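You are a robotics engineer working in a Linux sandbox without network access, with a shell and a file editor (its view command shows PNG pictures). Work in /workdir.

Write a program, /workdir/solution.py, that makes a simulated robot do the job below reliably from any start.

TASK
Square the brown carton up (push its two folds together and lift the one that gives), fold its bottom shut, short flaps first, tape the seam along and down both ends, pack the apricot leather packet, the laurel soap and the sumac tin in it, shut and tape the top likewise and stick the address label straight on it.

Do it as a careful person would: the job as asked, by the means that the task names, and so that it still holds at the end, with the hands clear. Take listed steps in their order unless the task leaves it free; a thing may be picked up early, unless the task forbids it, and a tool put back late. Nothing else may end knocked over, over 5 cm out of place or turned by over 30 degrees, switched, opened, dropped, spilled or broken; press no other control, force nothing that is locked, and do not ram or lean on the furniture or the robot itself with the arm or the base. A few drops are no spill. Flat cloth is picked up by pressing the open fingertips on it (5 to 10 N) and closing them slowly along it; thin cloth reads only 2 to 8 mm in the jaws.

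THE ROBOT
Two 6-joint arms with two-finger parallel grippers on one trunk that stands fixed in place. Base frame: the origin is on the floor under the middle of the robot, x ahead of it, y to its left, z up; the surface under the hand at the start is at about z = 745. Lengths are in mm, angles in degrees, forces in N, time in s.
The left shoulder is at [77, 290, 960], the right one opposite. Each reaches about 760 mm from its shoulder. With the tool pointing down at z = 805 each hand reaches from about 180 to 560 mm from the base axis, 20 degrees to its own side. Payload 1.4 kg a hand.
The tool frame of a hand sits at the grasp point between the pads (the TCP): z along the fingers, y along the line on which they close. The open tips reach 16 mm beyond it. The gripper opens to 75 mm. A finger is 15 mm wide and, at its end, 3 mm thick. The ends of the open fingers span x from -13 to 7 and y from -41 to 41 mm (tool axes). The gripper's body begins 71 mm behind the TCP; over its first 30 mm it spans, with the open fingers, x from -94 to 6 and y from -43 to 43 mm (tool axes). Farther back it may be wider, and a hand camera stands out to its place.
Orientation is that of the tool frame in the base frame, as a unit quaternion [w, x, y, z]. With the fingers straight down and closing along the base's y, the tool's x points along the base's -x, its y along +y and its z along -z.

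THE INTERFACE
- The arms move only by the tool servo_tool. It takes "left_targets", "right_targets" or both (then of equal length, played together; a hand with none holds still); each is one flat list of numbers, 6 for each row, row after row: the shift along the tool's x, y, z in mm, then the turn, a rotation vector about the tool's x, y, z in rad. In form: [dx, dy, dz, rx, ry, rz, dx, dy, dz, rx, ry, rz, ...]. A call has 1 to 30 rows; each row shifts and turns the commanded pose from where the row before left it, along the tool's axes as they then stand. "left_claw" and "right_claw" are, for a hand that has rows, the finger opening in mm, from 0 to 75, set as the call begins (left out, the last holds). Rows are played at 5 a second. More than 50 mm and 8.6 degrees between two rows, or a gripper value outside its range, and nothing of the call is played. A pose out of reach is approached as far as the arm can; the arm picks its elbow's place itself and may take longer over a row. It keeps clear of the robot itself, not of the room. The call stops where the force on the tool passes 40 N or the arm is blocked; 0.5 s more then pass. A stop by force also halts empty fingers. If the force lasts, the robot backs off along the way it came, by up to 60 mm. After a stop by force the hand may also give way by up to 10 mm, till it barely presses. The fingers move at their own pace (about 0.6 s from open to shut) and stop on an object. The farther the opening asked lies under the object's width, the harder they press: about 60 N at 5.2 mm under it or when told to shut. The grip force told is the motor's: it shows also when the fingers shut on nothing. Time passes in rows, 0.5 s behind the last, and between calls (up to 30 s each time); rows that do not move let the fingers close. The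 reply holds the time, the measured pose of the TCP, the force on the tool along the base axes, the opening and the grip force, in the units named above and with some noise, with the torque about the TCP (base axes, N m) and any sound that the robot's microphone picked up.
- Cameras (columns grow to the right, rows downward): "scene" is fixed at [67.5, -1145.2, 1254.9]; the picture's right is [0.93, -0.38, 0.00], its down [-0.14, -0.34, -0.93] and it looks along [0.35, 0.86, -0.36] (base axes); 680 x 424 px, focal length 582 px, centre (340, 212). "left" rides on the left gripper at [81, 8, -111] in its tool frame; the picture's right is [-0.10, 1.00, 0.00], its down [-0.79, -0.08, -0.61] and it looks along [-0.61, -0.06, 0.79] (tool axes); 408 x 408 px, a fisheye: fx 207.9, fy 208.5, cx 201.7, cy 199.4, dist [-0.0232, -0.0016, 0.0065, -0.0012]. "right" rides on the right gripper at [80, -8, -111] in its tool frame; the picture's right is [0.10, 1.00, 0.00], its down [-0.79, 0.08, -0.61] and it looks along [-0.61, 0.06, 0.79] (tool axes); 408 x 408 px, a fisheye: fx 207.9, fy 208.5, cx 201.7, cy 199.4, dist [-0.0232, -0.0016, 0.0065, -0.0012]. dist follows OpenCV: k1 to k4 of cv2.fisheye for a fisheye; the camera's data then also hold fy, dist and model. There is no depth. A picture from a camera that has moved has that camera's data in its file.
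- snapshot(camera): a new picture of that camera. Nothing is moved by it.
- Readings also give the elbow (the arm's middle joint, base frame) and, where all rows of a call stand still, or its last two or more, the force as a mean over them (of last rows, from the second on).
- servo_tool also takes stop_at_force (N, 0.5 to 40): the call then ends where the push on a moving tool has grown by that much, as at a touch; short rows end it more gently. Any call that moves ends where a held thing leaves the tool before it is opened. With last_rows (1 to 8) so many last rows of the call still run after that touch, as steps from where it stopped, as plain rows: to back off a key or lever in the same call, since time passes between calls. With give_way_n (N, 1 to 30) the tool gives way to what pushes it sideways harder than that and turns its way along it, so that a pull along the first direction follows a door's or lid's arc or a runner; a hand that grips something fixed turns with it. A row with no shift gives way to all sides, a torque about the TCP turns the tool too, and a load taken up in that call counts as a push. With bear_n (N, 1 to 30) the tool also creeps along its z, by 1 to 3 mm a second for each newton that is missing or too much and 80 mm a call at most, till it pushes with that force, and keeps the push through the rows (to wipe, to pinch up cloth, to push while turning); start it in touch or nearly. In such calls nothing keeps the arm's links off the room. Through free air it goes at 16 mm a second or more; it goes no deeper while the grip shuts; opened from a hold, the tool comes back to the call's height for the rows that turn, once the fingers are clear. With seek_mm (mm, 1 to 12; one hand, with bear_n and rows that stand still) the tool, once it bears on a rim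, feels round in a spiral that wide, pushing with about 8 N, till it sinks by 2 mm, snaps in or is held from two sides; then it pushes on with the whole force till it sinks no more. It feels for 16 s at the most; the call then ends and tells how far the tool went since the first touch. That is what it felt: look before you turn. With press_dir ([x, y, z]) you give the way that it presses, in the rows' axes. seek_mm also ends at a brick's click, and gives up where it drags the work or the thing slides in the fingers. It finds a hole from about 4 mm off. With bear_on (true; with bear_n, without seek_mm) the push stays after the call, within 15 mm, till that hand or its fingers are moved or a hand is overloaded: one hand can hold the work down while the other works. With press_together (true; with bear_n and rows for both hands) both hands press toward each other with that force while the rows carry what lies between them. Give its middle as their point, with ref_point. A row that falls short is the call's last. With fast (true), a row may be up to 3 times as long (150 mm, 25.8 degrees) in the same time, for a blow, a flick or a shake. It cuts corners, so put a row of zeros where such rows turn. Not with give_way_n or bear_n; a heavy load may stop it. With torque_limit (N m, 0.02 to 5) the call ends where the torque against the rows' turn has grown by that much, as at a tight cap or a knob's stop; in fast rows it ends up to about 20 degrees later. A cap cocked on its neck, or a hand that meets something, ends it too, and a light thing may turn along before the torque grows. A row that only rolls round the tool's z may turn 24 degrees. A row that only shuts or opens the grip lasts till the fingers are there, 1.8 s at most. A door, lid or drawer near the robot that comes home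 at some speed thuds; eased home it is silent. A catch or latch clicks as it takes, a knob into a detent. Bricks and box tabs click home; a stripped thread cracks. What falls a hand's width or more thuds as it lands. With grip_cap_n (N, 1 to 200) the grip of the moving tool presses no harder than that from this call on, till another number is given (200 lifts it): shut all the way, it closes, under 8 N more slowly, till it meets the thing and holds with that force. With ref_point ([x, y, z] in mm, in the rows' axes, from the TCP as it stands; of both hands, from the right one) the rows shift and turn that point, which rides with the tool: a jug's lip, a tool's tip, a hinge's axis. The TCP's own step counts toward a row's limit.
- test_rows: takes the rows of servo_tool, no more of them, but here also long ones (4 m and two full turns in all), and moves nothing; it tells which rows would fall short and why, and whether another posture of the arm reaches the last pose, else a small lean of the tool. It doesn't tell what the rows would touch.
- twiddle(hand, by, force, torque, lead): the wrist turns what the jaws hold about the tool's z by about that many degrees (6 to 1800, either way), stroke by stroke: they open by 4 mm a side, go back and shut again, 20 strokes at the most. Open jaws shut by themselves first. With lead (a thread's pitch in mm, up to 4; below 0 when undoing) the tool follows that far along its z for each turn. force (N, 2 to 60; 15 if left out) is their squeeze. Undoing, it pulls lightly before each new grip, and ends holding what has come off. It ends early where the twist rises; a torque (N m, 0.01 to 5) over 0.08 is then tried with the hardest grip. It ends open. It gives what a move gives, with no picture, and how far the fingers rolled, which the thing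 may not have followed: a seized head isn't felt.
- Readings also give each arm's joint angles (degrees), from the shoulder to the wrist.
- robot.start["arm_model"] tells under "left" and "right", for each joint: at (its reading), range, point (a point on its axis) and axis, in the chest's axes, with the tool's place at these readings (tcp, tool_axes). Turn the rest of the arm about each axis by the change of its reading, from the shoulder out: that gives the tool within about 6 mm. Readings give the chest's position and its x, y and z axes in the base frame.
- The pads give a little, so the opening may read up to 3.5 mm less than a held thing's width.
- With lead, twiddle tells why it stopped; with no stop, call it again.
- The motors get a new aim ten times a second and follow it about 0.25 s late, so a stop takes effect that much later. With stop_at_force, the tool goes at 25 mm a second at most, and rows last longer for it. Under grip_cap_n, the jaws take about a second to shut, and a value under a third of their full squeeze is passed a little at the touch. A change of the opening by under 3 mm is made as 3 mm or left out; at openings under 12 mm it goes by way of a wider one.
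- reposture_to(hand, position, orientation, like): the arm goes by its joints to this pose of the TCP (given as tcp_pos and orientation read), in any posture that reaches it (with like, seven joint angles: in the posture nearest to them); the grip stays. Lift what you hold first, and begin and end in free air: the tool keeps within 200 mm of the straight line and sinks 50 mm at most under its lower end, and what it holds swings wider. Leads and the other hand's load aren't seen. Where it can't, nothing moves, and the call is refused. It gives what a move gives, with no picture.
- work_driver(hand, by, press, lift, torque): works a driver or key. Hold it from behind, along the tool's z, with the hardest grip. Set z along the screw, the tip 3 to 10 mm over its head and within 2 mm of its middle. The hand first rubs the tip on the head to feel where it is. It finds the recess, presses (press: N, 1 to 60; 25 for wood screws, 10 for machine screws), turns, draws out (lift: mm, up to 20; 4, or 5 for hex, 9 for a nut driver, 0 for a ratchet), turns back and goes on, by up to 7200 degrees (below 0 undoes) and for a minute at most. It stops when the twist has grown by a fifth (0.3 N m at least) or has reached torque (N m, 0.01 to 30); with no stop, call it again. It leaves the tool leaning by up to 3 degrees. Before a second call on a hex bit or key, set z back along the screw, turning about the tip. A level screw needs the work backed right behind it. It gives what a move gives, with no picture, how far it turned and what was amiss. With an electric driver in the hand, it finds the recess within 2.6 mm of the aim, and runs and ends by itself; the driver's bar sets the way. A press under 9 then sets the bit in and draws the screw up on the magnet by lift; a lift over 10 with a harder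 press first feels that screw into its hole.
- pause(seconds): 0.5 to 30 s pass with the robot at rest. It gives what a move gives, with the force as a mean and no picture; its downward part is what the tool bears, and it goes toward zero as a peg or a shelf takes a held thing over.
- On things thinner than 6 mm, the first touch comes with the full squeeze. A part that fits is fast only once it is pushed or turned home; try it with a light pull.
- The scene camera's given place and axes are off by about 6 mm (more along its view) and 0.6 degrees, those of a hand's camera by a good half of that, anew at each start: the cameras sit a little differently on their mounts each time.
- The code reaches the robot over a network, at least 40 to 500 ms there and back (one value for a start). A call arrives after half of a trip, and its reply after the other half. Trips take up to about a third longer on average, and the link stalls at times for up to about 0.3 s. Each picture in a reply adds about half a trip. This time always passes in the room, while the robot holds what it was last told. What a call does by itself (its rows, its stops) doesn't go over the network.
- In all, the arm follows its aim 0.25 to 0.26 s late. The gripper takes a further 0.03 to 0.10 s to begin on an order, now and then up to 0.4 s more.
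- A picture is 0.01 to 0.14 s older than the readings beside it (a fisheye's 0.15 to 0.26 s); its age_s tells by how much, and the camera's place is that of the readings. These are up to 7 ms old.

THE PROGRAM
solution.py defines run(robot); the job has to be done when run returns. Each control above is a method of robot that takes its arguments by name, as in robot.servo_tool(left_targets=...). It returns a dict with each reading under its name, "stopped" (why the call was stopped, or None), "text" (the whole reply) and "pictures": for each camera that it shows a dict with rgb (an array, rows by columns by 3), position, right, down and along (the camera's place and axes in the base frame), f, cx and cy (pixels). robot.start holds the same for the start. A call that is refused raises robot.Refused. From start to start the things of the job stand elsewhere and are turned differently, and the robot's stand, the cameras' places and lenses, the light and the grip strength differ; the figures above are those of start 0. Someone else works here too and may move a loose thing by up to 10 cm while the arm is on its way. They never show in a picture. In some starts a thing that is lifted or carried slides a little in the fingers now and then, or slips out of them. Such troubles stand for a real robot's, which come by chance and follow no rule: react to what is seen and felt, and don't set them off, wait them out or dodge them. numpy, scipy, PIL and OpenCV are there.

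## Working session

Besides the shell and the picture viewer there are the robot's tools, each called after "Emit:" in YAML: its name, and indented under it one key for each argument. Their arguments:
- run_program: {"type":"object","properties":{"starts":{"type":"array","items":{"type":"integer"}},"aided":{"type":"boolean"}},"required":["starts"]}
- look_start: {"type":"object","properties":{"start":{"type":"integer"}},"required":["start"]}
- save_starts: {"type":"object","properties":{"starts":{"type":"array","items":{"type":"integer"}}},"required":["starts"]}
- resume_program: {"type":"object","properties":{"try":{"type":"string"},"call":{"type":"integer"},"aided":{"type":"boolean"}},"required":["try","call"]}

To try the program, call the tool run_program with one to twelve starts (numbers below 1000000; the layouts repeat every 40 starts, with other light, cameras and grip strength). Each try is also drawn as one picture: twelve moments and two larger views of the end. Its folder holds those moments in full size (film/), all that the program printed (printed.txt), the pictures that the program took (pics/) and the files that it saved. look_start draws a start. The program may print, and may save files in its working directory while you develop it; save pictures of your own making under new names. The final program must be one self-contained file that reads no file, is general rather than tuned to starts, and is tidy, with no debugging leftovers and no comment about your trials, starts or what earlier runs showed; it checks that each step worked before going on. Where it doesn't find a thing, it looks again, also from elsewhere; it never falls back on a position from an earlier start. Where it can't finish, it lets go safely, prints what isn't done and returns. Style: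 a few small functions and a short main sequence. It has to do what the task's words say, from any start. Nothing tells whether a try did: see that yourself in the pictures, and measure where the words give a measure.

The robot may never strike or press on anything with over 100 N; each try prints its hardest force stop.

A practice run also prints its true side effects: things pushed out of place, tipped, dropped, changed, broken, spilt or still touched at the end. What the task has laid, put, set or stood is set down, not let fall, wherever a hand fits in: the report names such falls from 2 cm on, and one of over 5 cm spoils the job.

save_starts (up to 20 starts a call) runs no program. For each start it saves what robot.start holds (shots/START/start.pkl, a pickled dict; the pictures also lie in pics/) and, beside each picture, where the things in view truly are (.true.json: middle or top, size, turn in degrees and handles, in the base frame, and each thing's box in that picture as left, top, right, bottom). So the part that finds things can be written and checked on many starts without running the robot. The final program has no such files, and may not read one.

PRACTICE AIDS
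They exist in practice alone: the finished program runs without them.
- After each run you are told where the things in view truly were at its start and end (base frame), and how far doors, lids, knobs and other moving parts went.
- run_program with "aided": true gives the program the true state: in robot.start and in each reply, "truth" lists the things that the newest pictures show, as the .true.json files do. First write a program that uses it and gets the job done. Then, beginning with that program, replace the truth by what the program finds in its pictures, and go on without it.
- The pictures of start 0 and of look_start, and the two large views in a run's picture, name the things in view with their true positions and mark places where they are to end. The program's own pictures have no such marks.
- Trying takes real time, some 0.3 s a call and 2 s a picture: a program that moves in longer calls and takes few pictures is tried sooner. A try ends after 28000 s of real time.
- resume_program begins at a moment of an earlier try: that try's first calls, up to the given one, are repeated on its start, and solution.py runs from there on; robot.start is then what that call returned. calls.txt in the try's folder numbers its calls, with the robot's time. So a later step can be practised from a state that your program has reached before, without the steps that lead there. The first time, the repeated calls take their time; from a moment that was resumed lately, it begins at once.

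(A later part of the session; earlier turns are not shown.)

View /workdir/v/a.png

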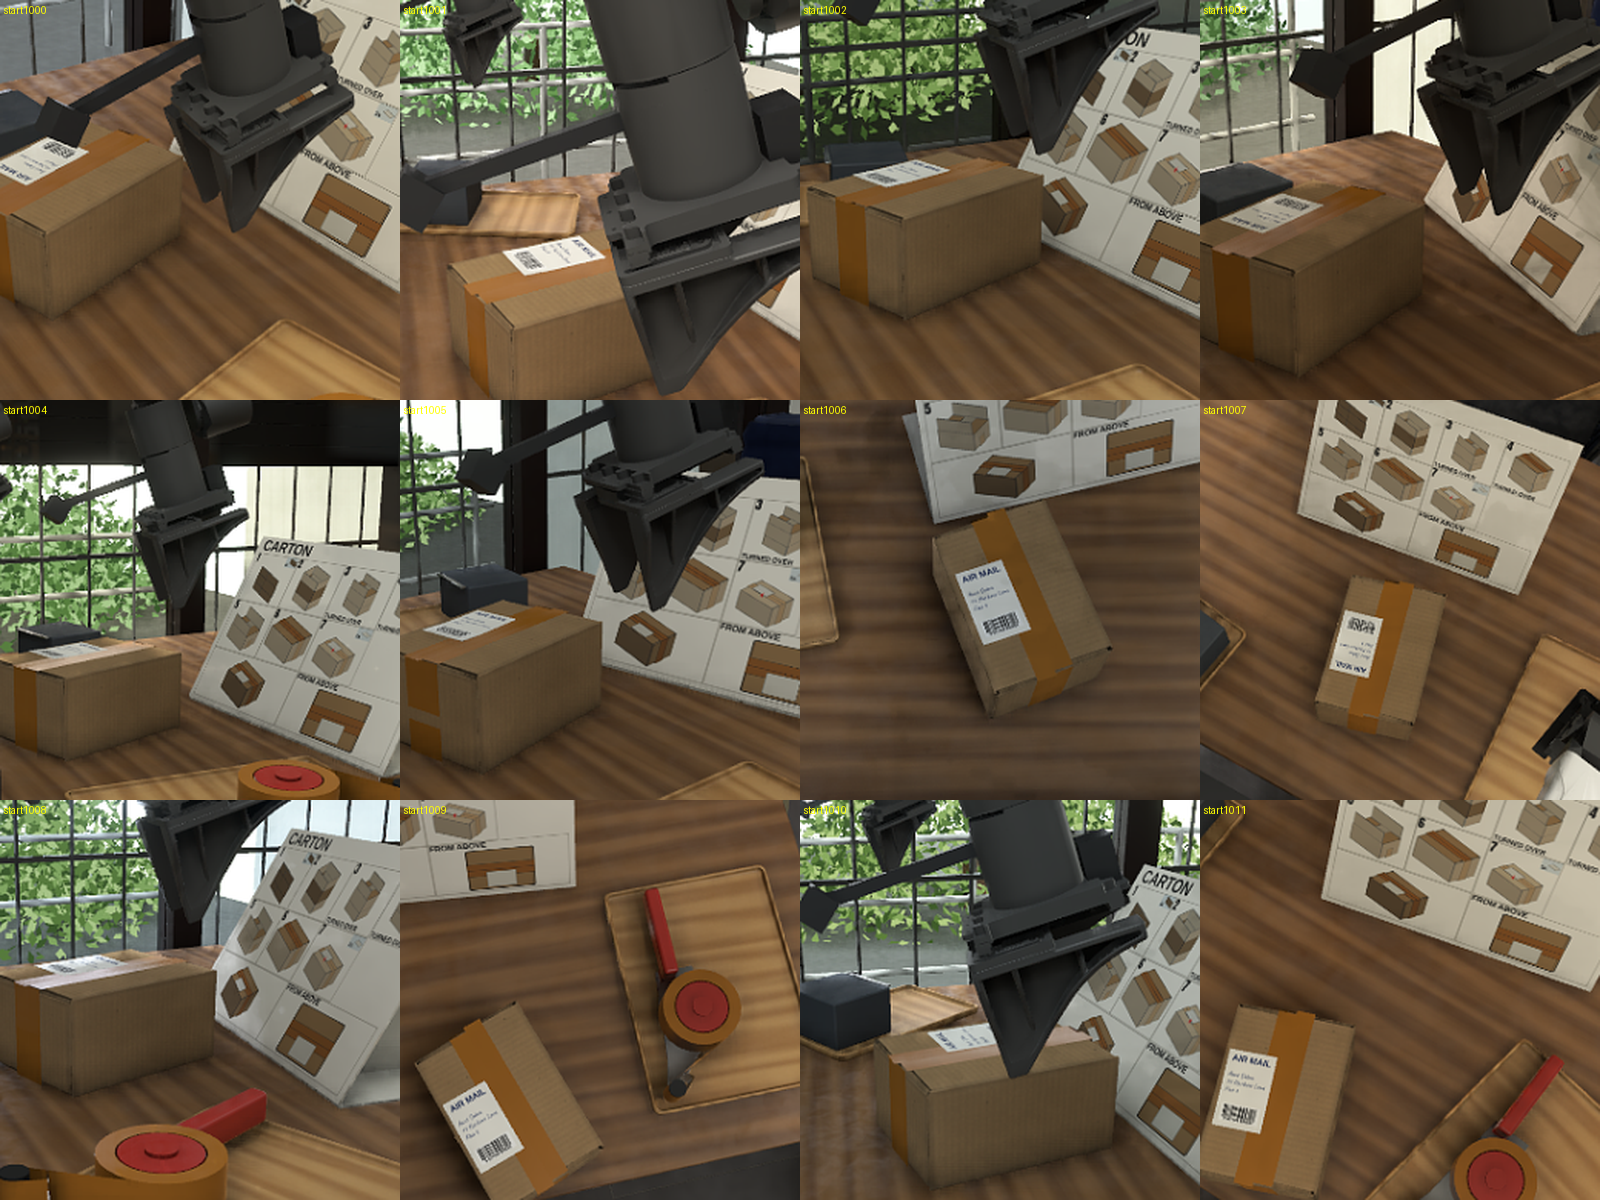

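```bash
cd /workdir; sed -n 1080,1545p solution.py
```

```text
    p = [-35, -55.5, 9] + rx(bent or -dip) @ [0, -radius, 0] + ry(-corner) @ [150, 0, 0]
    return tip(at(C, p), C[:3, :3] @ rx(-dip) @ rz(25) @ hand(90, 90, -90))


def on_flat(C, z):
    """The left hand on the middle of the flat carton."""
    p = at(C, [52, 13, z])
    return tip(p, facing(C, -25, max(25, tilt_for("left", p))))


def at_left_fold(C, u, z, lean, v=0):
    return tip(at(C, [u, v, z]), C[:3, :3] @ ry(-lean) @ hand(90, 10))


def on_left_wall(C, corner, height):
    u, _, z = [-110, 0, BOARD] + ry(-corner) @ [15, 0, BOARD + height]
    return at_left_fold(C, u, z, 14, -40)


def at_right_fold(C, corner, lean, slide=0.0):
    edge = [110 + slide + BOARD * np.sin(np.radians(corner)), 5, BOARD + 2] + ry(-corner) @ [150, 0, 0]
    tilt = np.interp(lean, [12, 40], [max(15, tilt_for("right", at(C, [265, 0, 0]))), 32])
    R = C[:3, :3] @ ry(-lean) @ hand(90, tilt)
    return pose(at(C, edge) - R @ [-1, 4.5, -2], R)


def over_right_fold(C, corner):
    return shifted(at_right_fold(C, corner, 10, 14), 30 * UP)


def see_flat(bot):
    C = bot.known["carton"]
    views = [peek(bot, side, at(C, [u, -20, 0]), 300) for side, u in zip(SIDES, (-30, 190))]
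    C, score, quality = find(views, "carton", near=C[:2, 3], reach=(330, 400))
    if score < 0.8 or quality < 0.35:
        raise Trouble("the flat carton is not to be seen")
    return note(bot, "carton", C)


def handiness(bot, C):
    """The least room that the flat carton and the hands that open it would have at C."""
    poses = {"left": [on_flat(C, 50), at_left_fold(C, -126, 0, 5), on_left_wall(C, 2, 0)],
             "right": [at_edge(C, 44, -145, 0), at_edge(C, 44, -145, 32), at_flap(C, 48, 98, 2, -29),
                       at_flap(C, 48, 40, 48), at_right_fold(C, 13, 10, 14), over_right_fold(C, 15),
                       at_right_fold(C, 148, 40, 135)]}
    rim = at(C, outline(THINGS["carton"][3][:1])[0])
    return min(bot.spaces(rim, ("table", "carton")).min() + 4,
               *[bot.ease(side, [T], ("table", "carton", other(side))) for side in SIDES for T in poses[side]])


def roomy_place(bot, C):
    """The place near C where the flat carton can best be opened."""
    def worth(T):
        return min(handiness(bot, T), 20) - np.dot(gap(C, T), (0.02, 0.05))

    rng, best = np.random.default_rng(0), pose([465, C[1, 3], TABLE], rz(-82))
    most = worth(best)
    for scale in np.geomspace(40, 4, 300):
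        T = moved(best, rng.normal(0, scale * np.array([0.6, 1, 0.25, 0])))
        most, best = max((most, best), (worth(T), T), key=lambda pair: pair[0])
    return best


def slide_flat(bot, C, to):
    """Presses on the flat carton with both hands and slides it."""
    def hands(T, z):
        places = zip(SIDES, at(T, [[-30, 0, z], [190, 0, z]]), at(C, [[-30, 0, z], [190, 0, z]]))
        return {side: tip(p, hand(bot.arm[side].bearing(first) / 2, max(15, tilt_for(side, p))), x=4)
                for side, p, first in places}

    bot.meet(**hands(C, 50), claws=(50, 50))
    bot.move(**hands(C, 11), speed=60)
    bot.move(**hands(C, 11), left_push=-4 * UP, right_push=-4 * UP, hold=1)
    ways = {side: hands(to, 0)[side][:3, 3] - T[:3, 3] for side, T in hands(C, 0).items()}
    drag = {side + "_push": 1.6 * way / max(np.linalg.norm(way), 15) - 4 * UP for side, way in ways.items()}
    bot.move(**hands(blend(C, to, 0.15), 11), **drag, speed=30)
    beyond = shifted(to, 12 * unit(sum(ways.values())))
    bot.move(**hands(beyond, 11), speed=40, hold=2)
    bot.move(**hands(beyond, 11), left_push=0 * UP, right_push=0 * UP, hold=1)
    bot.move(**hands(beyond, 60), left_claw=0, right_claw=0)
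    note(bot, "carton", to)


def lay_out(bot):
    """Slides the flat carton to where both hands can work on it."""
    bot.meet(REST, REST, (0, 0))
    C = see_flat(bot)
    to = roomy_place(bot, C)
    for _ in range(4):
        now = handiness(bot, C)
        if now > min(handiness(bot, to) - 5, 10) or now > 1 and gap(C, to)[0] < 15:
            break
        slide_flat(bot, C, to)
        C = see_flat(bot)
    return C


def easiest(bot, angles, poses):
    """The first of the angles at which the right hand gets through its poses with ease, else the best."""
    return max(angles, key=lambda angle: min(bot.ease("right", poses(angle), ("table", "carton", "left")), 6))


def hook_flap(bot):
    """Hooks a finger under the upper long flap where it overhangs, pinches it and bends it up."""
    def bent(angle):
        _, v, height = rx(-angle) @ [0, -68, 0]
        return at_edge(C, min(tilt, 90 - angle), v - 55.5, z + 6 + height, 4)

    C, right = lay_out(bot), bot.arm["right"]
    tilt = easiest(bot, (48, 44, 40, 36), lambda tilt: [at_edge(C, tilt, -143, z) for z in (32, -2)])
    edge = functools.partial(at_edge, C, tilt)
    bot.meet(on_flat(C, 50), edge(-143, 32), (50, 28))
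    bot.move(left=on_flat(C, 22), right=edge(-143, 12))
    bot.move(left=on_flat(C, 9), right=edge(-143, -2), speed=30)
    bot.move(left=on_flat(C, 9), right=edge(-143, -2), left_push=-20 * UP, right_push=-2 * UP, hold=2)
    z = right.true()[2, 3] - edge(-143, 0)[2, 3]
    bot.move(right=edge(-144, z + 3), right_push=0 * UP, speed=20)
    bot.move(right=edge(-126, z + 2.5), speed=20)
    bot.move(right=edge(-123, z + 7), right_push=6 * C[:3, 1], speed=10)
    bot.move(right=edge(-123, z + 12, 4), right_claw=0, right_push=4 * C[:3, 1] + 2 * UP, speed=15, hold=3)
    for angle in (15, 30, 45, 60):
        if 2 < right.width < 8.5:
            bot.move(right=bent(angle), right_push=5 * C[:3, :3] @ rx(-angle) @ UP, speed=15)
    caught = 2 < right.width < 8.5
    bot.move(right=bent(32 if caught else 3), right_push=0 * UP, speed=40)
    bot.grip("right", 20)
    bot.move(left=on_flat(C, 50), right=back(right.goal, 35), left_push=0 * UP, speed=60)
    if not caught:
        raise Trouble("the fingers do not get under the flap")
    bot.known.update(corner=2, bent=-29)


def lift_wall(bot):
    """Lifts the upper wall by its bent flap while the left hand rides on the left wall, so that the folds give."""
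    C, start, bent = (bot.known[key] for key in ("carton", "corner", "bent"))
    if start > 7:
        return
    dip = easiest(bot, (44, 48, 52, 56), lambda dip: [at_flap(C, dip, 98, start, bent), at_flap(C, dip, 40, 46)])
    left, right = functools.partial(on_left_wall, C), functools.partial(at_flap, C, dip)
    bot.meet(left(start, 35), right(98, start, bent), (0, 36))
    bot.move(left=left(start, 0), right=right(58, start, bent), speed=40)
    bot.move(left=left(start, -2), right=right(40, start), left_push=-8 * UP, speed=30)
    if bot.grip("right", 0, 5) > 1.5:
        for corner in (15, 30, 46):
            normal = C[:3, :3] @ ry(-corner) @ UP
            bot.move(left=left(corner, -2), right=right(40, corner), left_push=-8 * normal, right_push=3.5 * normal,
                     speed=30)
    bot.move(left=left(18, 0), right=right(40, 18), left_push=0 * UP, right_push=0 * UP, speed=40)
    bot.grip("right", 30)
    bot.move(left=left(18, 50), right=back(bot.arm["right"].goal, 50), speed=60)
    note_tube(bot, C, 10)
    see_tube(bot)
    if bot.known["corner"] <= 7:
        raise Trouble("the carton stays flat")


def tube_parts(C, corner, bent):
    return panels(tube(C, corner), (0, 0, bent, 0), (0, 0, 0, 0), corner)


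def note_tube(bot, C, corner, bent=None):
    bot.known.update(carton=C, corner=corner, bent=bent or bot.known["bent"])
    bot.room["carton"] = tube_parts(C, corner, bot.known["bent"])


def see_tube(bot, spread=8):
    """Measures where the carton lies on its front wall, how far it is open and how far its flap is bent."""
    def measure(C, corner):
        x, quality = fit(views, lambda x: tube_parts(moved(C, x), corner + x[4], bent + x[5]),
                         (spread, spread, spread / 2, 2, spread / 2, 8))
        return quality, moved(C, x * [1, 1, 1, 0, 0, 0]), corner + x[4], bent + x[5]

    C, corner, bent = (bot.known[key] for key in ("carton", "corner", "bent"))
    views = [peek(bot, side, at(tube(C, corner), [u, 0, 90]), 300) for side, u in zip(SIDES, (-60, 60))]
    best = measure(C, corner)
    for guess, enough in ((corner, 0.43), (10, 0.36), (30, 0.36), (55, 0.36), (90, 0.36)):
        if best[0] < enough:
            found = measure(search(views, C, tube_parts(np.eye(4), guess, bent))[0], guess)
            best = max(best, found, key=lambda result: result[0])
    if best[0] < 0.3:
        raise Trouble("the carton is not to be seen")
    note_tube(bot, *best[1:])


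def push_folds(bot):
    """Pushes the two folds together and lifts the right one over, far enough for the walls to stay square."""
    lift_wall(bot)
    C, start, arm = bot.known["carton"], bot.known["corner"], bot.arm["left"]
    left, right = functools.partial(at_left_fold, C), functools.partial(at_right_fold, C)
    if start > 81:
        return
    bot.meet(left(-126, 40, 5), over_right_fold(C, start), (0, 0))
    arm.carry(contact=(-1, 0, 16))
    bot.move(left=left(-124, -4, 5), right=right(start, 10, 12), left_push=-UP, speed=40, hold=2)
    floor = at(inv(C) @ arm.true(), arm.contact)[2]
    bot.move(left=left(-114, floor, 5), right=right(start, 10), left_push=0 * UP, speed=20)
    for corner, force, z, lean, over, slide in (
            (start + 2, 7, 0, 5, 10, 0), (22, 9, 0, 5, 12, 0), (40, 7, 1, 5, 18, 0),
            (62, 5.3, 9, 12, 28, 0), (76, 5, 12, 24, 33, 65), (92, 4.7, 12, 35, 38, 135)):
        if corner > start:
            push = force * C[:3, :3] @ unit(ry(-corner) @ [150, 0, 0] + [220, 0, 0])
            down = (z > 5) * force / np.tan(np.radians(corner))
            bot.move(left=left(slide - 113, floor + z, lean), right=right(corner, over, slide),
                     left_push=push * [1, 1, 0] - down * UP, right_push=-push, speed=40)
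            note_tube(bot, C @ pose([slide, 0, 0]), max(start, 0.6 * corner))
    bot.move(left=left(slide - 113, floor + z, 35), right=right(96, 40, slide), left_push=0 * UP,
             right_push=-3.5 * C[:3, 0] - 8 * UP, speed=10)
    bot.move(left=[left(slide - 150, 50, 35), left(slide - 270, 190, 25)])
    arm.carry()
    for corner, side, down in ((110, 1.8, 8), (130, 1, 7), (148, 0, 6)):
        bot.move(right=right(corner, 40, slide), right_push=-side * C[:3, 0] - down * UP, speed=40, hold=2)
    bot.robot.pause(seconds=4)
    bot.move(right=[right(corner, 40, slide) for corner in (130, 110, 90)], right_push=0 * UP, speed=60)
    bot.move(right=shifted(right(90, 30, slide + 30), 30 * UP))
    note_tube(bot, C @ pose([slide - 30, 7, 0]), 92)
    see_tube(bot, 12)
    if bot.known["corner"] <= 81:
        raise Trouble("the carton is not square")


# ---------------------------------------------------------------- standing the carton up and folding its flaps

# Where the carton stands while its bottom is shut, and from then on.
PLACES = {"bottom": pose([393, -69, TABLE + 130.5], rz(12.5)), "top": pose([437, -70, TABLE + 59.3], rz(14))}
FLAP_HOLDS = (("left", 35, -1, 0), ("right", 20, 1, 0), ("left", 35, -1, 65), ("near", 46, 1, 12),
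              ("right", 35, 1, -65))


def pinch(F, skew, depth, along=0.0, camera=-1):
    """The pose of a hand that holds the flap F from above; its camera is on this side, its tips lean the other way."""
    z = ry(camera * skew) @ -UP
    return F @ tip([along, -BOARD / 2, depth], axes(z, [camera, 0, 0]))


def note_box(bot, B, upper, lower=None, corner=None):
    known = bot.known
    known.update(box=B, upper=np.array(upper, float), lower=known["lower"] if lower is None else lower,
                 corner=known["corner"] if corner is None else corner)
    bot.room["carton"] = panels(B, known["upper"], known["lower"], known["corner"])


def box_state(bot):
    return [bot.known[key] for key in ("box", "upper", "lower", "corner")]


def doubt(bot):
    """Remembers the carton's present state as one that it may still be in after the next move."""
    B, upper, lower, corner = box_state(bot)
    bot.known["maybe"].append((B, upper.copy(), lower, corner))


def see_box(bot, bend=6, favour=0.01):
    """Measures where the carton stands, how square it is and how its upper flaps stand; returns the pictures.

    Of the states that it may be in, the one that fits best is taken, with a favour for the one that is expected.
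    If none fits well, it is sought round about.
    """
    def measure(B, upper, lower, corner):
        def state(x):
            return moved(B, x), upper + x[5:] * (list(upper) != SHUT), lower, corner + x[4]

        x, quality = fit(views, lambda x: faces(*state(x)), (8, 8, 4, 2, 4, *[bend] * 4))
        return quality, state(x)

    views = look_round(bot, at(bot.known["box"], [0, 0, 50]))
    states = [box_state(bot), *bot.known["maybe"]]
    found = [measure(*state) for state in states]
    if max(quality for quality, _ in found) < 0.39 + 0.03 * bot.tries:
        found += [measure(search(views, B, faces(np.eye(4), *shape))[0], *shape) for B, *shape in states]
    qualities = [quality + favour * (k % len(states) == 0) for k, (quality, _) in enumerate(found)]
    if max(qualities) < 0.31:
        raise Trouble("the carton is not to be seen")
    note_box(bot, *found[np.argmax(qualities)][1])
    bot.known["maybe"] = []
    return views


def stand_up(bot):
    """Takes the carton by its bent flap and stands it on its top flaps, bottom up."""
    def holding(B, sag=0):
        return pinch(flap(B, "left", bent - sag, corner), 38, 38)

    if "box" not in bot.known:
        note_box(bot, tube(bot.known["carton"], bot.known["corner"]), (0, 0, bot.known["bent"], 0), (0, 0, 0, 0))
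    (start, (_, _, bent, _), _, corner), end = box_state(bot), PLACES["bottom"]
    if start[2, 2] > 0.5:
        return
    bot.meet(back(holding(start), 70), REST, (50, None))
    bot.move(left=holding(start), speed=60)
    if bot.grip("left", 0, 6, grip_cap_n=30) < 1.5:
        raise Trouble("the bent flap is not between the fingers")
    bot.arm["left"].carry("carton", 0.8, at(inv(holding(start)), start[:3, 3]))
    doubt(bot)
    note_box(bot, end, bot.known["upper"])
    way, turns = [], [heading(B[:3, 0]) for B in (start, end)]
    for s in np.linspace(0, 1, 9):
        B = pose(blend(start, end, s)[:3, 3] + np.sin(np.pi * s) * np.array([-40, 60, 0]),
                 rz(turns[0] + s ** 1.5 * (turns[1] - turns[0])) @ rx(90 - 90 * s))
        B[2, 3] = TABLE + 30 + np.abs(B[2, :3]) @ [114, 79, 131]
        way.append(holding(B, 4 * s))
    bot.move(left=way, speed=100, spin=25, hold=3)
    bot.move(left=shifted(holding(end, 2), 3 * UP), speed=30)
    bot.arm["left"].carry()
    bot.move(left=shifted(holding(end), 2 * UP), hold=2)
    bot.grip("left", 40, grip_cap_n=200)
    bot.move(left=back(holding(end), 60))
    see_box(bot)
    if bot.known["box"][2, 2] < 0.5:
        raise Trouble("the carton does not stand")


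def on_flap(bot, name, skew, camera, along, most=90):
    """The pose in which the left hand pinches an upper flap, and lets it lean inward by so much at most."""
    B, upper, _, corner = box_state(bot)
    return pinch(flap(B, name, min(upper[WALLS.index(name)], most), corner), skew, 41, along, camera)


def hold_flap(bot, name, skew, camera, along, most=90):
    if bot.arm["left"].thing != name:
        let_go(bot, "left")
        bot.grip("left", 40, 3)
        rise = -on_flap(bot, name, 0, camera, along)[:3, 2]
        ways = ([shifted(back(on_flap(bot, name, skew + more, camera, along), out), up * rise)]
                for more, out, up in ((0, 35, 35), (15, 45, 22), (0, 60, 0)))
        bot.meet(bot.choose("left", ways, ("right",), enough=25, least=-10)[0], REST)
        bot.move(left=on_flap(bot, name, skew, camera, along, most), speed=60)
        if bot.grip("left", 0, 5) < 1.5:
            raise Trouble(f"the {name} flap is not between the fingers")
        bot.arm["left"].carry(name)


def let_go(bot, side, width=34, away=60):
    """Opens a hand that holds something, and draws it back."""
    arm = bot.arm[side]
    if arm.thing:
        arm.carry()
        bot.move(**{side: arm.goal, side + "_push": 0 * UP})
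        bot.grip(side, max(width, min(arm.width + 16, 75)), grip_cap_n=200)
        bot.move(**{side: back(arm.goal, away)})


def centre_box(bot):
    """Slides the standing carton back to its working place by a flap, if it has strayed from there."""
    def ease(hold):
        grip = on_flap(bot, *hold)
        return min(bot.ease("left", [back(grip, 60), grip, to @ inv(B) @ grip], ("right", "carton")), 20)

    B, upper, lower, _ = box_state(bot)
    place = PLACES["top" if lower[0] > 45 else "bottom"]
    to = pose([*place[:2, 3], B[2, 3]], place[:3, :3])
    far, askew = gap(B, to)
    if (far > 25 - 5 * bot.tries or askew > 5 - bot.tries) and list(upper) != SHUT:
        holds = [hold for hold in FLAP_HOLDS if upper[WALLS.index(hold[0])] < 80]
        hold_flap(bot, *max(holds or FLAP_HOLDS, key=ease))
        bot.move(left=to @ inv(B) @ bot.arm["left"].goal, speed=30, spin=10, hold=3)
        note_box(bot, to, upper)
        let_go(bot, "left")
        see_box(bot)


def error(arm):
    """How far the point where the hand pushes lies from where it is meant to be."""
    return at(arm.true(), arm.contact) - at(arm.goal, arm.contact)


def bend(bot, side, name, turns, play=0):
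    """Pushes a flap inward while the other hand holds the carton, keeps it there till it has set, and lets it back.

    The turns are the hand's bearing, tilt and roll at the start, half way and at the end. A short flap is pushed with
    shut fingers and folded far enough to spring back to level; a long one is pushed with one finger's pad.
    """
    def touch(angle):
        R = B[:3, :3] @ hand(*(np.interp(angle, [0, to / 2, to], values) for values in zip(*turns)))
        slack = play * np.clip((100 - angle) / 20, -1, 1) * np.clip(angle / 15, 0, 1) * B[:3, 0]
        return shifted(touching(flap(B, name, angle, corner), R, 56, 9 * short, finger, opening), give + slack)

    def press(angle, aside=0):
        """Tells by how many degrees the flap lags, and by how far the finger has slid toward the flap's edge."""
        F = flap(B, name, angle - np.clip(lag, 0, 20), corner)
        force = np.interp(angle - start, [0, 22, 90, 155], [0, 4.6, 4.6, 3.6]) * (1 if short else 1.5)
        inward = np.interp(angle, [-10, 15, 50], [0, 1.5 if short else 3, 0])
        push = F[:3, :3] @ [aside, -force - more, outward - inward]
        if holder.thing:
            holder.contact = at(inv(holder.goal), at(touch(angle), pusher.contact))
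        bot.move(**{side: touch(angle), side + "_push": push, other(side): holder.goal,
                    other(side) + "_push": -push * [0.8, 0.8, 0]}, speed=45)
        moved_by = error(holder) * [1, 1, 0] - give
        give[:] += 0.7 * moved_by
        give[:] *= 14 / max(np.linalg.norm(give), 14)
        _, behind, beyond = (error(pusher) - moved_by) @ flap(B, name, angle, corner)[:3, :3]
        if abs(beyond) > 32 or np.linalg.norm(moved_by) > 24:
            raise Trouble(f"the finger has slid off the {name} flap")
        if behind < -35 and angle < 90:
            upper[k] = start - 28
            raise Trouble(f"the finger has missed the {name} flap")
        return behind, beyond

    (B, upper, _, corner), k, give = box_state(bot), WALLS.index(name), np.zeros(3)
    pusher, holder, start = bot.arm[side], bot.arm[other(side)], upper[k]
    short, to, opening, finger = (True, 166 - 8 * k, 0, 0) if k < 2 else (False, 90, 50, 1 if side == "left" else -1)
    doubt(bot)
    pusher.carry(contact=(-1, finger * opening / 2, 14))
    bot.go(side, back(touch(start - 10), 35), opening)
    bot.move(**{side: touch(start - 10)}, speed=60)
    angle, lag, more, outward, asides = start - 5, 0, 0, 0, itertools.cycle((2.5, -2.5, 4, -4))
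    for _ in range(26):
        last, angle = angle, min(to, angle + 15 - np.clip(lag - 3, 0, 15))
        lag, slid = press(angle, next(asides) if angle < last + 6 and angle < to else 0)
        if angle > 20 and abs(lag) < 12:
            upper[k] = max(upper[k], 0.6 * angle)
        more = np.clip(more + 0.1 * lag, 0 if angle < 100 else -1.5, 4)
        outward = np.clip(outward - 0.1 * slid * (angle > 35), -2.5, 2.5)
        if last == to and abs(lag) < (12 if short else 18):
            break
    else:
        raise Trouble(f"the {name} flap does not fold")
    bot.robot.pause(seconds=25)
    upper[k] = 0.6 * to
    note_box(bot, B, upper)
    way = [touch(angle) for angle in np.linspace(to, 0.6 * to - 12, 5)]
    bot.move(**{side: way[1], other(side): holder.goal}, left_push=0 * UP, right_push=0 * UP, speed=60)
    bot.move(**{side: way[2:] + [shifted(way[-1], 25 * UP)]}, speed=80)
    pusher.carry()


def fold_short(bot):
    """Folds the two short flaps in, and looks that they stay down."""
    centre_box(bot)
    if bot.known["upper"][0] < 80:
        hold_flap(bot, "near", 46, 1, 12)
        bend(bot, "right", "far", [(8, 48, -4), (13, 19, 0), (0, 30, 0)])
    if bot.known["upper"][1] < 80:
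        hold_flap(bot, "left", 20, -1, 65, most=-8)
        bend(bot, "right", "near", [(43, 19, -43), (27, 22, -27), (51, 13, -51)], play=4)
    let_go(bot, "left")
    see_box(bot, bend=10)
    if bot.known["upper"][:2].min() < 80:
        raise Trouble("a short flap still stands up")


def backstop(bot):
    """The right hand's poses with its open fingertips just short of the carton's right wall, and against it."""
    def ways():
        for bearing, roll in ((90, 0), (80, 14), (82, 0), (72, 0), (62, 0)):
            R = hand(bearing, 46, roll)
            T = tip([0, -84 - 35 * abs(R[1, 1]), 43 - 17 * abs(R[2, 1])], R)
            yield [bot.known["box"] @ shifted(T, [0, y, 0]) for y in (-25, 0)]

    return bot.choose("right", ways(), {"left", *bot.room} - {"trunk"}, enough=1, least=-1)


def fold_long(bot):
    """Folds the two long flaps over the short ones; they spring back half way."""
    centre_box(bot)
    if bot.known["upper"][3] < 40:
        hold_flap(bot, "left", 20, -1, 65)
        bend(bot, "right", "right", [(55, 40, -52)] * 3)
        let_go(bot, "left")
    if bot.known["upper"][2] < 40:
        clear, against = backstop(bot)
        bot.arm["right"].carry(contact=(-6, 0, 14))
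        bot.go("right", clear, 70)
        bot.move(right=against, speed=50)
        bend(bot, "left", "left", [(-55, 40, 52)] * 3)
        bot.move(right=clear)
        bot.arm["right"].carry()
```

```bash
cd /workdir; sed -n 1545,1975p solution.py
```

```text
        bot.arm["right"].carry()
    see_box(bot, bend=10)
    if bot.known["upper"][2:].min() < 40:
        raise Trouble("a long flap still stands up")


# ---------------------------------------------------------------- taping

ROLLER = np.array([103, -59, 34.0])
GUN_BALLS = [(0, 0, 34, 56), (103, -59, 22, 13), (103, -59, 46, 13), (70, -35, 12, 22), (70, -35, 45, 20),
             *[(x, -27.5, 32, 20) for x in (-90, -120, -150, -172)]]
HOLD = 22
GUN_GRIP = tip([-72, -27.5, 12], ry(-40) @ DOWN)
CROSSWISE = (-80, -90, -70, -100)  # half way round, as far as the wrist can turn the gun in one go
TOP_GRIPS = [tip([x, -27.5, 12], ry(lean) @ rz(about) @ DOWN) for x, lean, about in (
    (-78, 0, 180), (-78, -10, 180), (-78, 10, 180), (-78, -30, 0), (-86, -20, 0), (-72, -40, 0), (-96, -10, 0))]


def hold_gun(bot, held):
    """Notes how the gun lies in the right hand."""
    bot.known["held"] = held
    balls = [(*at(held, ball[:3]), ball[3]) for ball in GUN_BALLS]
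    bot.arm["right"].carry("gun", 4.0, at(held, [-10, -10, 30]), at(held, ROLLER), balls)


def rolling(bot, x, z, angle):
    """The right hand's pose with the gun's roller at this place over the seam and its nose down by the angle."""
    return bot.known["box"] @ pose([x, 0, z], ry(angle) @ rx(90)) @ pose(-ROLLER) @ inv(bot.known["held"])


def handle_rim(view):
    """The outline of the gun's red handle, whose end fills the middle of the right camera's picture."""
    red = cv2.morphologyEx(np.uint8(shades(view)[..., 0] > 0.4), cv2.MORPH_OPEN, np.ones((5, 5)))
    rims = [rim for rim in cv2.findContours(red, cv2.RETR_EXTERNAL, cv2.CHAIN_APPROX_NONE)[0] if len(rim) > 250]
    if not rims or view.opening < 15:
        raise Trouble("the tape gun is not in the hand")
    return max(rims, key=cv2.contourArea)


def check_gun(bot):
    """Measures how far the gun has turned (degrees) and slid (mm) in the fingers; returns the picture too.

    The outline of the handle's end tells a small slip finely; after a large one the whole handle's outline is used.
    """
    def slid(angle, along, across=0):
        return pose(R=ry(angle)) @ held @ pose([along, 0, across])

    def end_misfit(x):
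        end = view.pixels(at(view.hand @ slid(*x - 1), points))
        return [cv2.pointPolygonTest(rim, uv, True) for uv in end.tolist()]

    def handle_misfit(x):
        handle = view.pixels(at(view.hand @ slid(*x), np.vstack([points, points + [105, 0, 0]])))
        hull = cv2.convexHull(np.float32(handle))
        off = np.array([cv2.pointPolygonTest(hull, uv, True) for uv in rim[::12, 0].tolist() if uv[1] > 2])
        return np.log(9 + off ** 2).mean() + np.abs(x).sum() / 100

    view, (held, points), x = bot.look("right"), bot.known["gripped"], np.ones(2)
    rim = handle_rim(view)
    view.covered = [cv2.convexHull(rim)]
    for scale in (20, 2):
        x = least_squares(end_misfit, x, loss="cauchy", f_scale=scale, diff_step=0.05).x
    slip = x - 1
    if slip[0] < -4 or np.abs(slip).max() > 18:
        slip = min(itertools.product(range(-24, 25, 3), range(-15, 16, 5), range(-39, 10, 3)), key=handle_misfit)
    hold_gun(bot, slid(*slip))
    return np.abs(x - 1), view


def grip_gun(bot, grip):
    bot.go("right", shifted(grip, 60 * UP), 50)
    bot.settle("right", shifted(grip, 35 * UP))
    bot.move(right=grip, speed=50, hold=2)
    if not 17 < bot.grip("right", 0, 7) < 27:
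        raise Trouble("the tape gun's handle is not between the fingers")


def lay_gun(bot, G):
    """Lowers the gun to this place and lets go of it."""
    down = G @ inv(bot.known["held"])
    bot.move(right=shifted(down, 15 * UP), speed=50, hold=2)
    bot.move(right=shifted(down, 2 * UP), speed=20, hold=1)
    bot.arm["right"].carry()
    note(bot, "gun", G)
    bot.move(right=down, hold=3)
    bot.grip("right", 50)
    bot.move(right=shifted(down, 70 * UP), speed=80)


def gun_ease(bot, G):
    """How well the hand can take the gun up for work while the carton stands at either of its places."""
    bot.room["places"] = [part for B in PLACES.values() for part in panels(B, [90, 90, 50, 50], [0] * 4)]
    ease = bot.ease("right", [shifted(G @ GUN_GRIP, z * UP) for z in (70, 0)], ("gun", "gun tray", "table", "left"))
    del bot.room["places"]
    return ease


def gun_room(bot, G):
    """How far the gun at G keeps from the other things."""
    balls = np.array(GUN_BALLS)
    return (bot.spaces(at(G, balls[:, :3]), ("gun", "gun tray", "table", "trunk")) - balls[:, 3]).min()


def gun_places(bot, angles):
    """Places on the tray where the gun can lie at one of the angles; those with more room come first."""
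    def room(T):
        inside = half - np.abs(at(inv(tray) @ T, body[:, :3])[:, :2]) - body[:, 3:]
        return min(inside.min(), gun_room(bot, T), T[1, 3] - bot.known["edge"] - 10)

    tray, half, body = bot.known["gun tray"], np.divide(TRAYS["gun tray"][3], 2), np.array(GUN_BALLS[:5])
    for angle in angles:
        places = [pose(at(tray, [x, y, 0]), rz(angle)) for x in range(-110, 111, 10) for y in range(-70, 71, 10)]
        yield from (T for T in sorted(places, key=room)[:-9:-1] if room(T) > 7)


def shift_gun(bot, places):
    """Takes the lying gun from above, and lays it down at the first of the places that the hand gets it to."""
    def ways():
        for to in places:
            swing = [shifted(blend(G, to, s), 80 * UP) for s in np.linspace(0, 1, 7)]
            if min(gun_room(bot, T) for T in swing) > 5:
                yield from ([T @ grip for T in (swing[0], G, *swing, to)] for grip in TOP_GRIPS)

    G = bot.known["gun"]
    _, grip, *swing, end = bot.choose("right", ways(), ("gun", "gun tray", "table"), enough=15)
    grip_gun(bot, grip)
    hold_gun(bot, inv(grip) @ G)
    bot.known["rack"] = end @ inv(grip) @ G
    del bot.room["gun"]
    bot.move(right=swing, speed=60, spin=25)
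    lay_gun(bot, bot.known["rack"])
    return see(bot, "right", "gun")


def rack_gun(bot):
    """Looks at the gun, and turns it on its tray if the hand could not take it up for work as it lies."""
    bot.go("left", REST)
    bot.grip("right", 50)
    G = see(bot, "right", "gun")
    if "held" not in bot.known:
        bot.known["gun home"] = bot.known["rack"] = G
    if abs(heading(G[:3, 0])) > 120:
        G = shift_gun(bot, gun_places(bot, CROSSWISE))
    if gun_ease(bot, G) < 0 or abs(heading(G[:3, 0])) > 60:
        shift_gun(bot, (T for T in gun_places(bot, (0, 10, -10, 20, -20, 30)) if gun_ease(bot, T) > 20))


def lift_gun(bot):
    rack_gun(bot)
    G = bot.known["gun"]
    grip_gun(bot, G @ GUN_GRIP)
    view = bot.look("right")
    eye, held = inv(G) @ view.T, inv(view.hand) @ G
    rays = view.bearings(handle_rim(view)[::6, 0]) @ eye[:3, :3].T
    bot.known["gripped"] = held, rays * (-182 - eye[0, 3]) / rays[:, :1] + eye[:3, 3]
    hold_gun(bot, held)
    del bot.room["gun"]
    bot.move(right=shifted(G @ GUN_GRIP, 90 * UP), speed=60)
    bot.go("right", shifted(rolling(bot, 60, 50, 50), -170 * bot.known["box"][:3, 1]), hold=2)


def take_gun(bot):
    """Takes the gun by its handle and stands it up; takes it anew if it turns in the fingers."""
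    for n in range(5):
        try:
            lift_gun(bot)
            if (check_gun(bot)[0] < [2 + n, 3.5 + n]).all():
                return
            put_gun(bot)
        except Dropped as trouble:
            print(trouble)
            note(bot, "gun", pose(at(bot.arm["right"].true(), bot.known["held"][:3, 3]), bot.known["gun"][:3, :3]))
    raise Trouble("the tape gun keeps slipping in the fingers")


def put_gun(bot):
    """Lays the gun back on its tray."""
    if bot.arm["right"].thing == "gun":
        bot.go("right", shifted(bot.known["rack"] @ inv(bot.known["held"]), 70 * UP), hold=2)
        with contextlib.suppress(Trouble):
            check_gun(bot)
        lay_gun(bot, bot.known["rack"])


def return_gun(bot):
    """Sees to it that the gun lies as it was found."""
    if "held" not in bot.known:
        return
    home = bot.known["gun home"]
    bot.grip("right", 50)
    G = see(bot, "right", "gun")
    for _ in range(4):
        far, askew = gap(G, home)
        if far < 20 and askew < 12:
            return
        G = shift_gun(bot, gun_places(bot, CROSSWISE) if askew > 130 else [home])
    raise Trouble("the tape gun does not get back to its place")


def hold_down(bot, x, bearing, tilt, steps):
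    """Presses on the top with the left hand's open fingertips, one on each long flap."""
    def on(z):
        return tip(at(B, [x, 0, z]), B[:3, :3] @ hand(bearing, tilt), x=4)

    B = bot.known["box"]
    bot.go("left", on(steps[0][0] + 25), 75)
    bot.arm["left"].carry(contact=(4, 0, 16))
    for z, force in steps:
        bot.move(left=on(z), left_push=-force * UP, speed=30, hold=1)
    note_box(bot, B, SHUT)


def lift_off(bot):
    left, B = bot.arm["left"], bot.known["box"]
    bot.move(left=left.goal, left_push=0 * UP, hold=1)
    bot.move(left=[shifted(left.goal, B[:3, :3] @ by) for by in ([-10, 10, 14], [-20, 140, 35])], speed=80)
    left.carry()


def roll(bot, x, z, angle, along=0, up=0, tries=1):
    """Leads the roller to a place over the seam with this push, and tells where it got to."""
    B, left, right, off = bot.known["box"], bot.arm["left"], bot.arm["right"], np.zeros(3)
    brace = dict(left=left.goal, left_push=B[:3, :3] @ [-0.4 * along, 0, -HOLD]) if left.push.any() else {}
    for _ in range(tries):
        aim = shifted(rolling(bot, x, z, angle), B[:3, :3] @ [-off[0], bot.known["aside"], -off[2]])
        if not bot.move(right=aim, right_push=B[:3, :3] @ [along, 0, up], speed=30, spin=15, hold=2, **brace):
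            raise Trouble("the tape gun is stuck")
        got = at(inv(B) @ right.true(), right.contact)
        bot.known["aside"] = np.clip(bot.known["aside"] - 0.7 * got[1], -25, 25)
        off = (got - [x, 0, z]) * [along == 0, 0, up == 0] * 0.8
    return got


def lay_tape(bot, where, way):
    """Presses the roller along the way, and again harder unless the tape is heard to come off its roll."""
    bot.heard = ""
    for harder in (1, 1.4):
        for x, z, angle, along, up in way:
            got = roll(bot, x, z, angle, harder * along, harder * up, 2 if up == 0 else 1)
            if np.abs(got - [x, 0, z]).max() > 22:
                raise Trouble(f"the roller has lost {where}")
        if "rip" in bot.heard:
            return
    raise Trouble(f"no tape is laid on {where}")


def see_seam(bot):
    """Measures the carton from the hand that holds the gun, so that the arm's errors drop out."""
    def model(x):
        return panels(moved(B, x), SHUT, bot.known["lower"], bot.known["corner"])

    B = bot.known["box"]
    x, quality = fit([check_gun(bot)[1]], model, (7, 7, 1.5, 5))
    if quality < 0.3:
        raise Trouble("the seam is not to be seen")
    note_box(bot, moved(B, x), SHUT)


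def steepest(bot):
    """The steepest angle of the gun on the far wall at which the elbow is not stretched nor the wrist at its limit."""
    arm = bot.arm["right"]
    for angle in (78, 77, 76):
        q, miss = arm.ik(rolling(bot, 124, 4, angle), arm.q)
        if miss < 1 and q[2] > 38 and q[3] < arm.limits()[1][3] - 8:
            return angle
    return 75


def tape_far_end(bot):
    hold_down(bot, 3 * bot.tries - 65, -41, 38, ((100, 0), (86, 5), (74, 9), (63, 13), (60, HOLD)))
    bot.go("right", rolling(bot, 160, 10, 66), hold=3)
    see_seam(bot)
    roll(bot, 138, 4, 73, tries=2)
    end = roll(bot, 126, 4, 75, -2, tries=2)[0]
    way = [(end - 3, z, angle, -5.5, 0) for z, angle in ((4, steepest(bot)), (26, 73), (46, 68))]
    lay_tape(bot, "the far end", way)
    roll(bot, end, 52, 65, -1)
    roll(bot, end + 2, 76, 64)
    return end - 11.5


def tape_seam(bot, edge):
    for x in np.arange(edge - 12, edge - 40, -9):
        roll(bot, x, 80, 65, tries=2)
        top = roll(bot, x, 71, 65, up=-2)[2]
        if top > 62:
            break
    lay_tape(bot, "the top", [(x, top, 65, -1, -7), (x - 28, top, 66, -1.5, -9)])
    lift_off(bot)
    check_gun(bot)
    lay_tape(bot, "the top", [(x, top, angle, -0.5, -7.5) for x, angle in ((40, 52), (-30, 48), (-101, 47))])
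    return top - 11.5


def tape_near_end(bot, top):
    hold_down(bot, 35, -70, 45, ((63, 0), (60, HOLD)))
    roll(bot, -108, top + 12, 46, up=-2)
    below = top - 13 - 2 * bot.tries
    for x in (-130, -140, -150):
        roll(bot, x, top + 10, 45)
        if roll(bot, x, below, 44)[2] < top:
            break
    end = roll(bot, -127, below, 44, 1.5, tries=2)[0]
    way = [(end + 2, z, angle, 5.5, 0) for z, angle in ((below, 44), (top - 30, 43), (top - 46, 43))]
    lay_tape(bot, "the near end", way)
    return end


def cut_tape(bot, end, top):
    """Tips the blade onto the tape; if that does not part it, it parts as the gun is drawn away."""
    bot.heard = ""
    for out, angle in ((-2, 49), (0, 55), (4, 62), (8, 68)):
        if "snap" not in bot.heard:
            roll(bot, end - out, top - 44, angle, 4)
    roll(bot, end - 18, top - 40, 55)
    roll(bot, end - 18, top + 50, 50)
    roll(bot, end - 8, top + 95, 44)
    lift_off(bot)


def tape(bot):
    """Rolls one strip up the far wall, along the seam and down the near wall, cuts it, and looks at it."""
    if not bot.known.get("rolled"):
        centre_box(bot)
        take_gun(bot)
        doubt(bot)
        bot.known["aside"] = 0
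        top = tape_seam(bot, tape_far_end(bot))
        cut_tape(bot, tape_near_end(bot, top), top)
        bot.known["rolled"] = True
    put_gun(bot)
    views = see_box(bot, favour=0.035)
    bot.known["rolled"] = False
    seam = [plan_view([view], bot.known["box"] @ pose([0, 0, 59]), range(-100, 101, 5), (-6, 0, 6)) for view in views]
    covered = colours(np.array(seam))["orange"].max((0, 2))
    if covered.mean() < 0.9 or bot.known["upper"][2:].min() < 80:
        raise Trouble("the tape does not hold the seam")


# ---------------------------------------------------------------- turning the carton over

def tumbling(bot, to, angle, s, lift):
    """The carton's pose part of the way to a place, while it tips forward, this far above the table."""
    B, known = bot.known["box"], bot.known
    swing = wrap(heading(to[:3, 1]) - heading(B[:3, 1]))
    T = pose(B[:3, 3] + s * (to[:3, 3] - B[:3, 3]), rz(s * swing) @ B[:3, :3] @ ry(s * angle))
    lowest = outline(panels(T, known["upper"], known["lower"], known["corner"]))[0][:, 2].min()
    return shifted(T, (TABLE + lift - lowest) * UP)


def tipped(T, edge, angle):
    """The pose T tipped back by the angle about a crosswise edge."""
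    return T @ pose(edge, ry(-angle)) @ pose(-np.array(edge))


def lay_on_end(bot):
    """Takes the carton between a pad of each hand, near an upper corner, and lets it turn onto its far end."""
    def hands(steps, out=0):
        ways = {side: [] for side in SIDES}
        sides = ("left", 1, (-45, -15, -22)), ("right", -1, (-55, 3, 14))
        for (T, angle), (side, sign, rolls) in itertools.product(steps, sides):
            R = rz(heading(T[:3, 1]) - 90) @ ry(np.interp(angle, [0, 60, 90], rolls)) @ hand(-90 * sign, 45, 90 * sign)
            ways[side].append(tip(at(T, [-92, (78.6 + out) * sign, 31]), R, y=-33.5 * np.sign(R[2, 1])))
        return ways

    def sinking(*angles):
        return hands([(tipped(end, edge, angle), 90 - angle) for angle in angles])

    def squeeze(T, force, down=0):
        return dict(left_push=-force * T[:3, 1] - down * UP, right_push=force * T[:3, 1] - down * UP)

    if bot.known["lower"][0] > 45:
        return
    B, end, edge = bot.known["box"], pose([484, -48, TABLE + 113.6], rz(-15) @ ry(90)), [113.6, 0, -130.5]
    start = {side: way[0] for side, way in hands([(B, 0)], 18).items()}
    for side, arm in bot.arm.items():
        arm.carry(contact=(-1, -33.5 * np.sign(start[side][2, 1]), 16))
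    bot.meet(**start, claws=(67, 67))
    bot.move(**hands([(B, 0)]), speed=30)
    bot.move(**hands([(B, 0)]), **squeeze(B, 8), hold=3)
    tips = [at(arm.true(), arm.contact) for arm in bot.arm.values()]
    if abs((tips[0] - tips[1]) @ B[:3, 1] - 157) > 15:
        raise Trouble("the carton is not between the hands")
    way = [(tumbling(bot, tipped(end, edge, 30), 60, s, 10), 60 * s) for s in np.linspace(0, 1, 7)[1:]]
    doubt(bot)
    note_box(bot, end @ pose([0, 0, -18], ry(180)), [0] * 4, SHUT, 180 - bot.known["corner"])
    bot.move(**hands(way[:3]), **squeeze(way[2][0], 8, -0.4), speed=50, spin=20)
    bot.move(**hands(way[3:]), **squeeze(end, 8, -0.4), speed=50, spin=20, hold=2)
    bot.move(**sinking(30, 22, 15), **squeeze(end, 7), speed=40)
    bot.move(**sinking(7, 0), **squeeze(end, 6, 1), speed=40, hold=2)
    bot.move(**hands([(end, 90)]), **squeeze(end, 0), hold=3)
    bot.move(**hands([(end, 90)], 18), speed=40)
    for arm in bot.arm.values():
        arm.carry()
    see_box(bot)
    if bot.known["lower"][0] < 45:
        raise Trouble("the carton has not turned")


def set_upright(bot):
    """Takes the carton by a top flap and sets it on its bottom; for the last part it turns in a loose grip."""
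    def holding(T, skew):
        return pinch(flap(T, "left", bot.known["upper"][2], bot.known["corner"]), skew, 41, 20)

    def tip_to(angle):
        return tipped(place, [-113.6, 0, -59.3], angle)

    B, place = bot.known["box"], PLACES["top"]
    if B[2, 2] > 0.5:
        return
    ready = back(holding(B, -12), 48)
    way = bot.choose("left", ([shifted(ready, z * UP) for z in np.linspace(top, 0, 5)] for top in (200, 100, 0)),
                     ("right",), enough=12, least=-10)
    bot.meet(way[0], REST, (40, None))
    bot.move(left=way, speed=80, hold=1)
    bot.move(left=holding(B, -12), speed=50, hold=1)
    if bot.grip("left", 0, 6, grip_cap_n=30) < 1.5:
        raise Trouble("the flap is not between the fingers")
    bot.arm["left"].carry("carton", 0.8, at(inv(holding(B, -12)), B[:3, 3]))
    way = [holding(tumbling(bot, tip_to(32), 58, s, 20), -12) for s in np.linspace(0, 1, 6)]
    doubt(bot)
    note_box(bot, place, bot.known["upper"])
    bot.move(left=way, speed=80, spin=25)
    bot.move(left=holding(tip_to(32), -12), speed=30)
    bot.arm["left"].carry()
    bot.move(left=[holding(tip_to(angle), 20 - angle) for angle in (32, 24, 16)], left_push=-UP, speed=30, grip_cap_n=4)
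    bot.move(left=[holding(tip_to(angle), 20 - angle) for angle in (8, 0)], left_push=-2 * UP, speed=30, hold=2)
    bot.move(left=holding(place, 20), left_push=0 * UP, grip_cap_n=200, left_claw=34, hold=3)
    bot.move(left=back(holding(place, 20), 60))
    see_box(bot)
    if bot.known["box"][2, 2] < 0.5:
```

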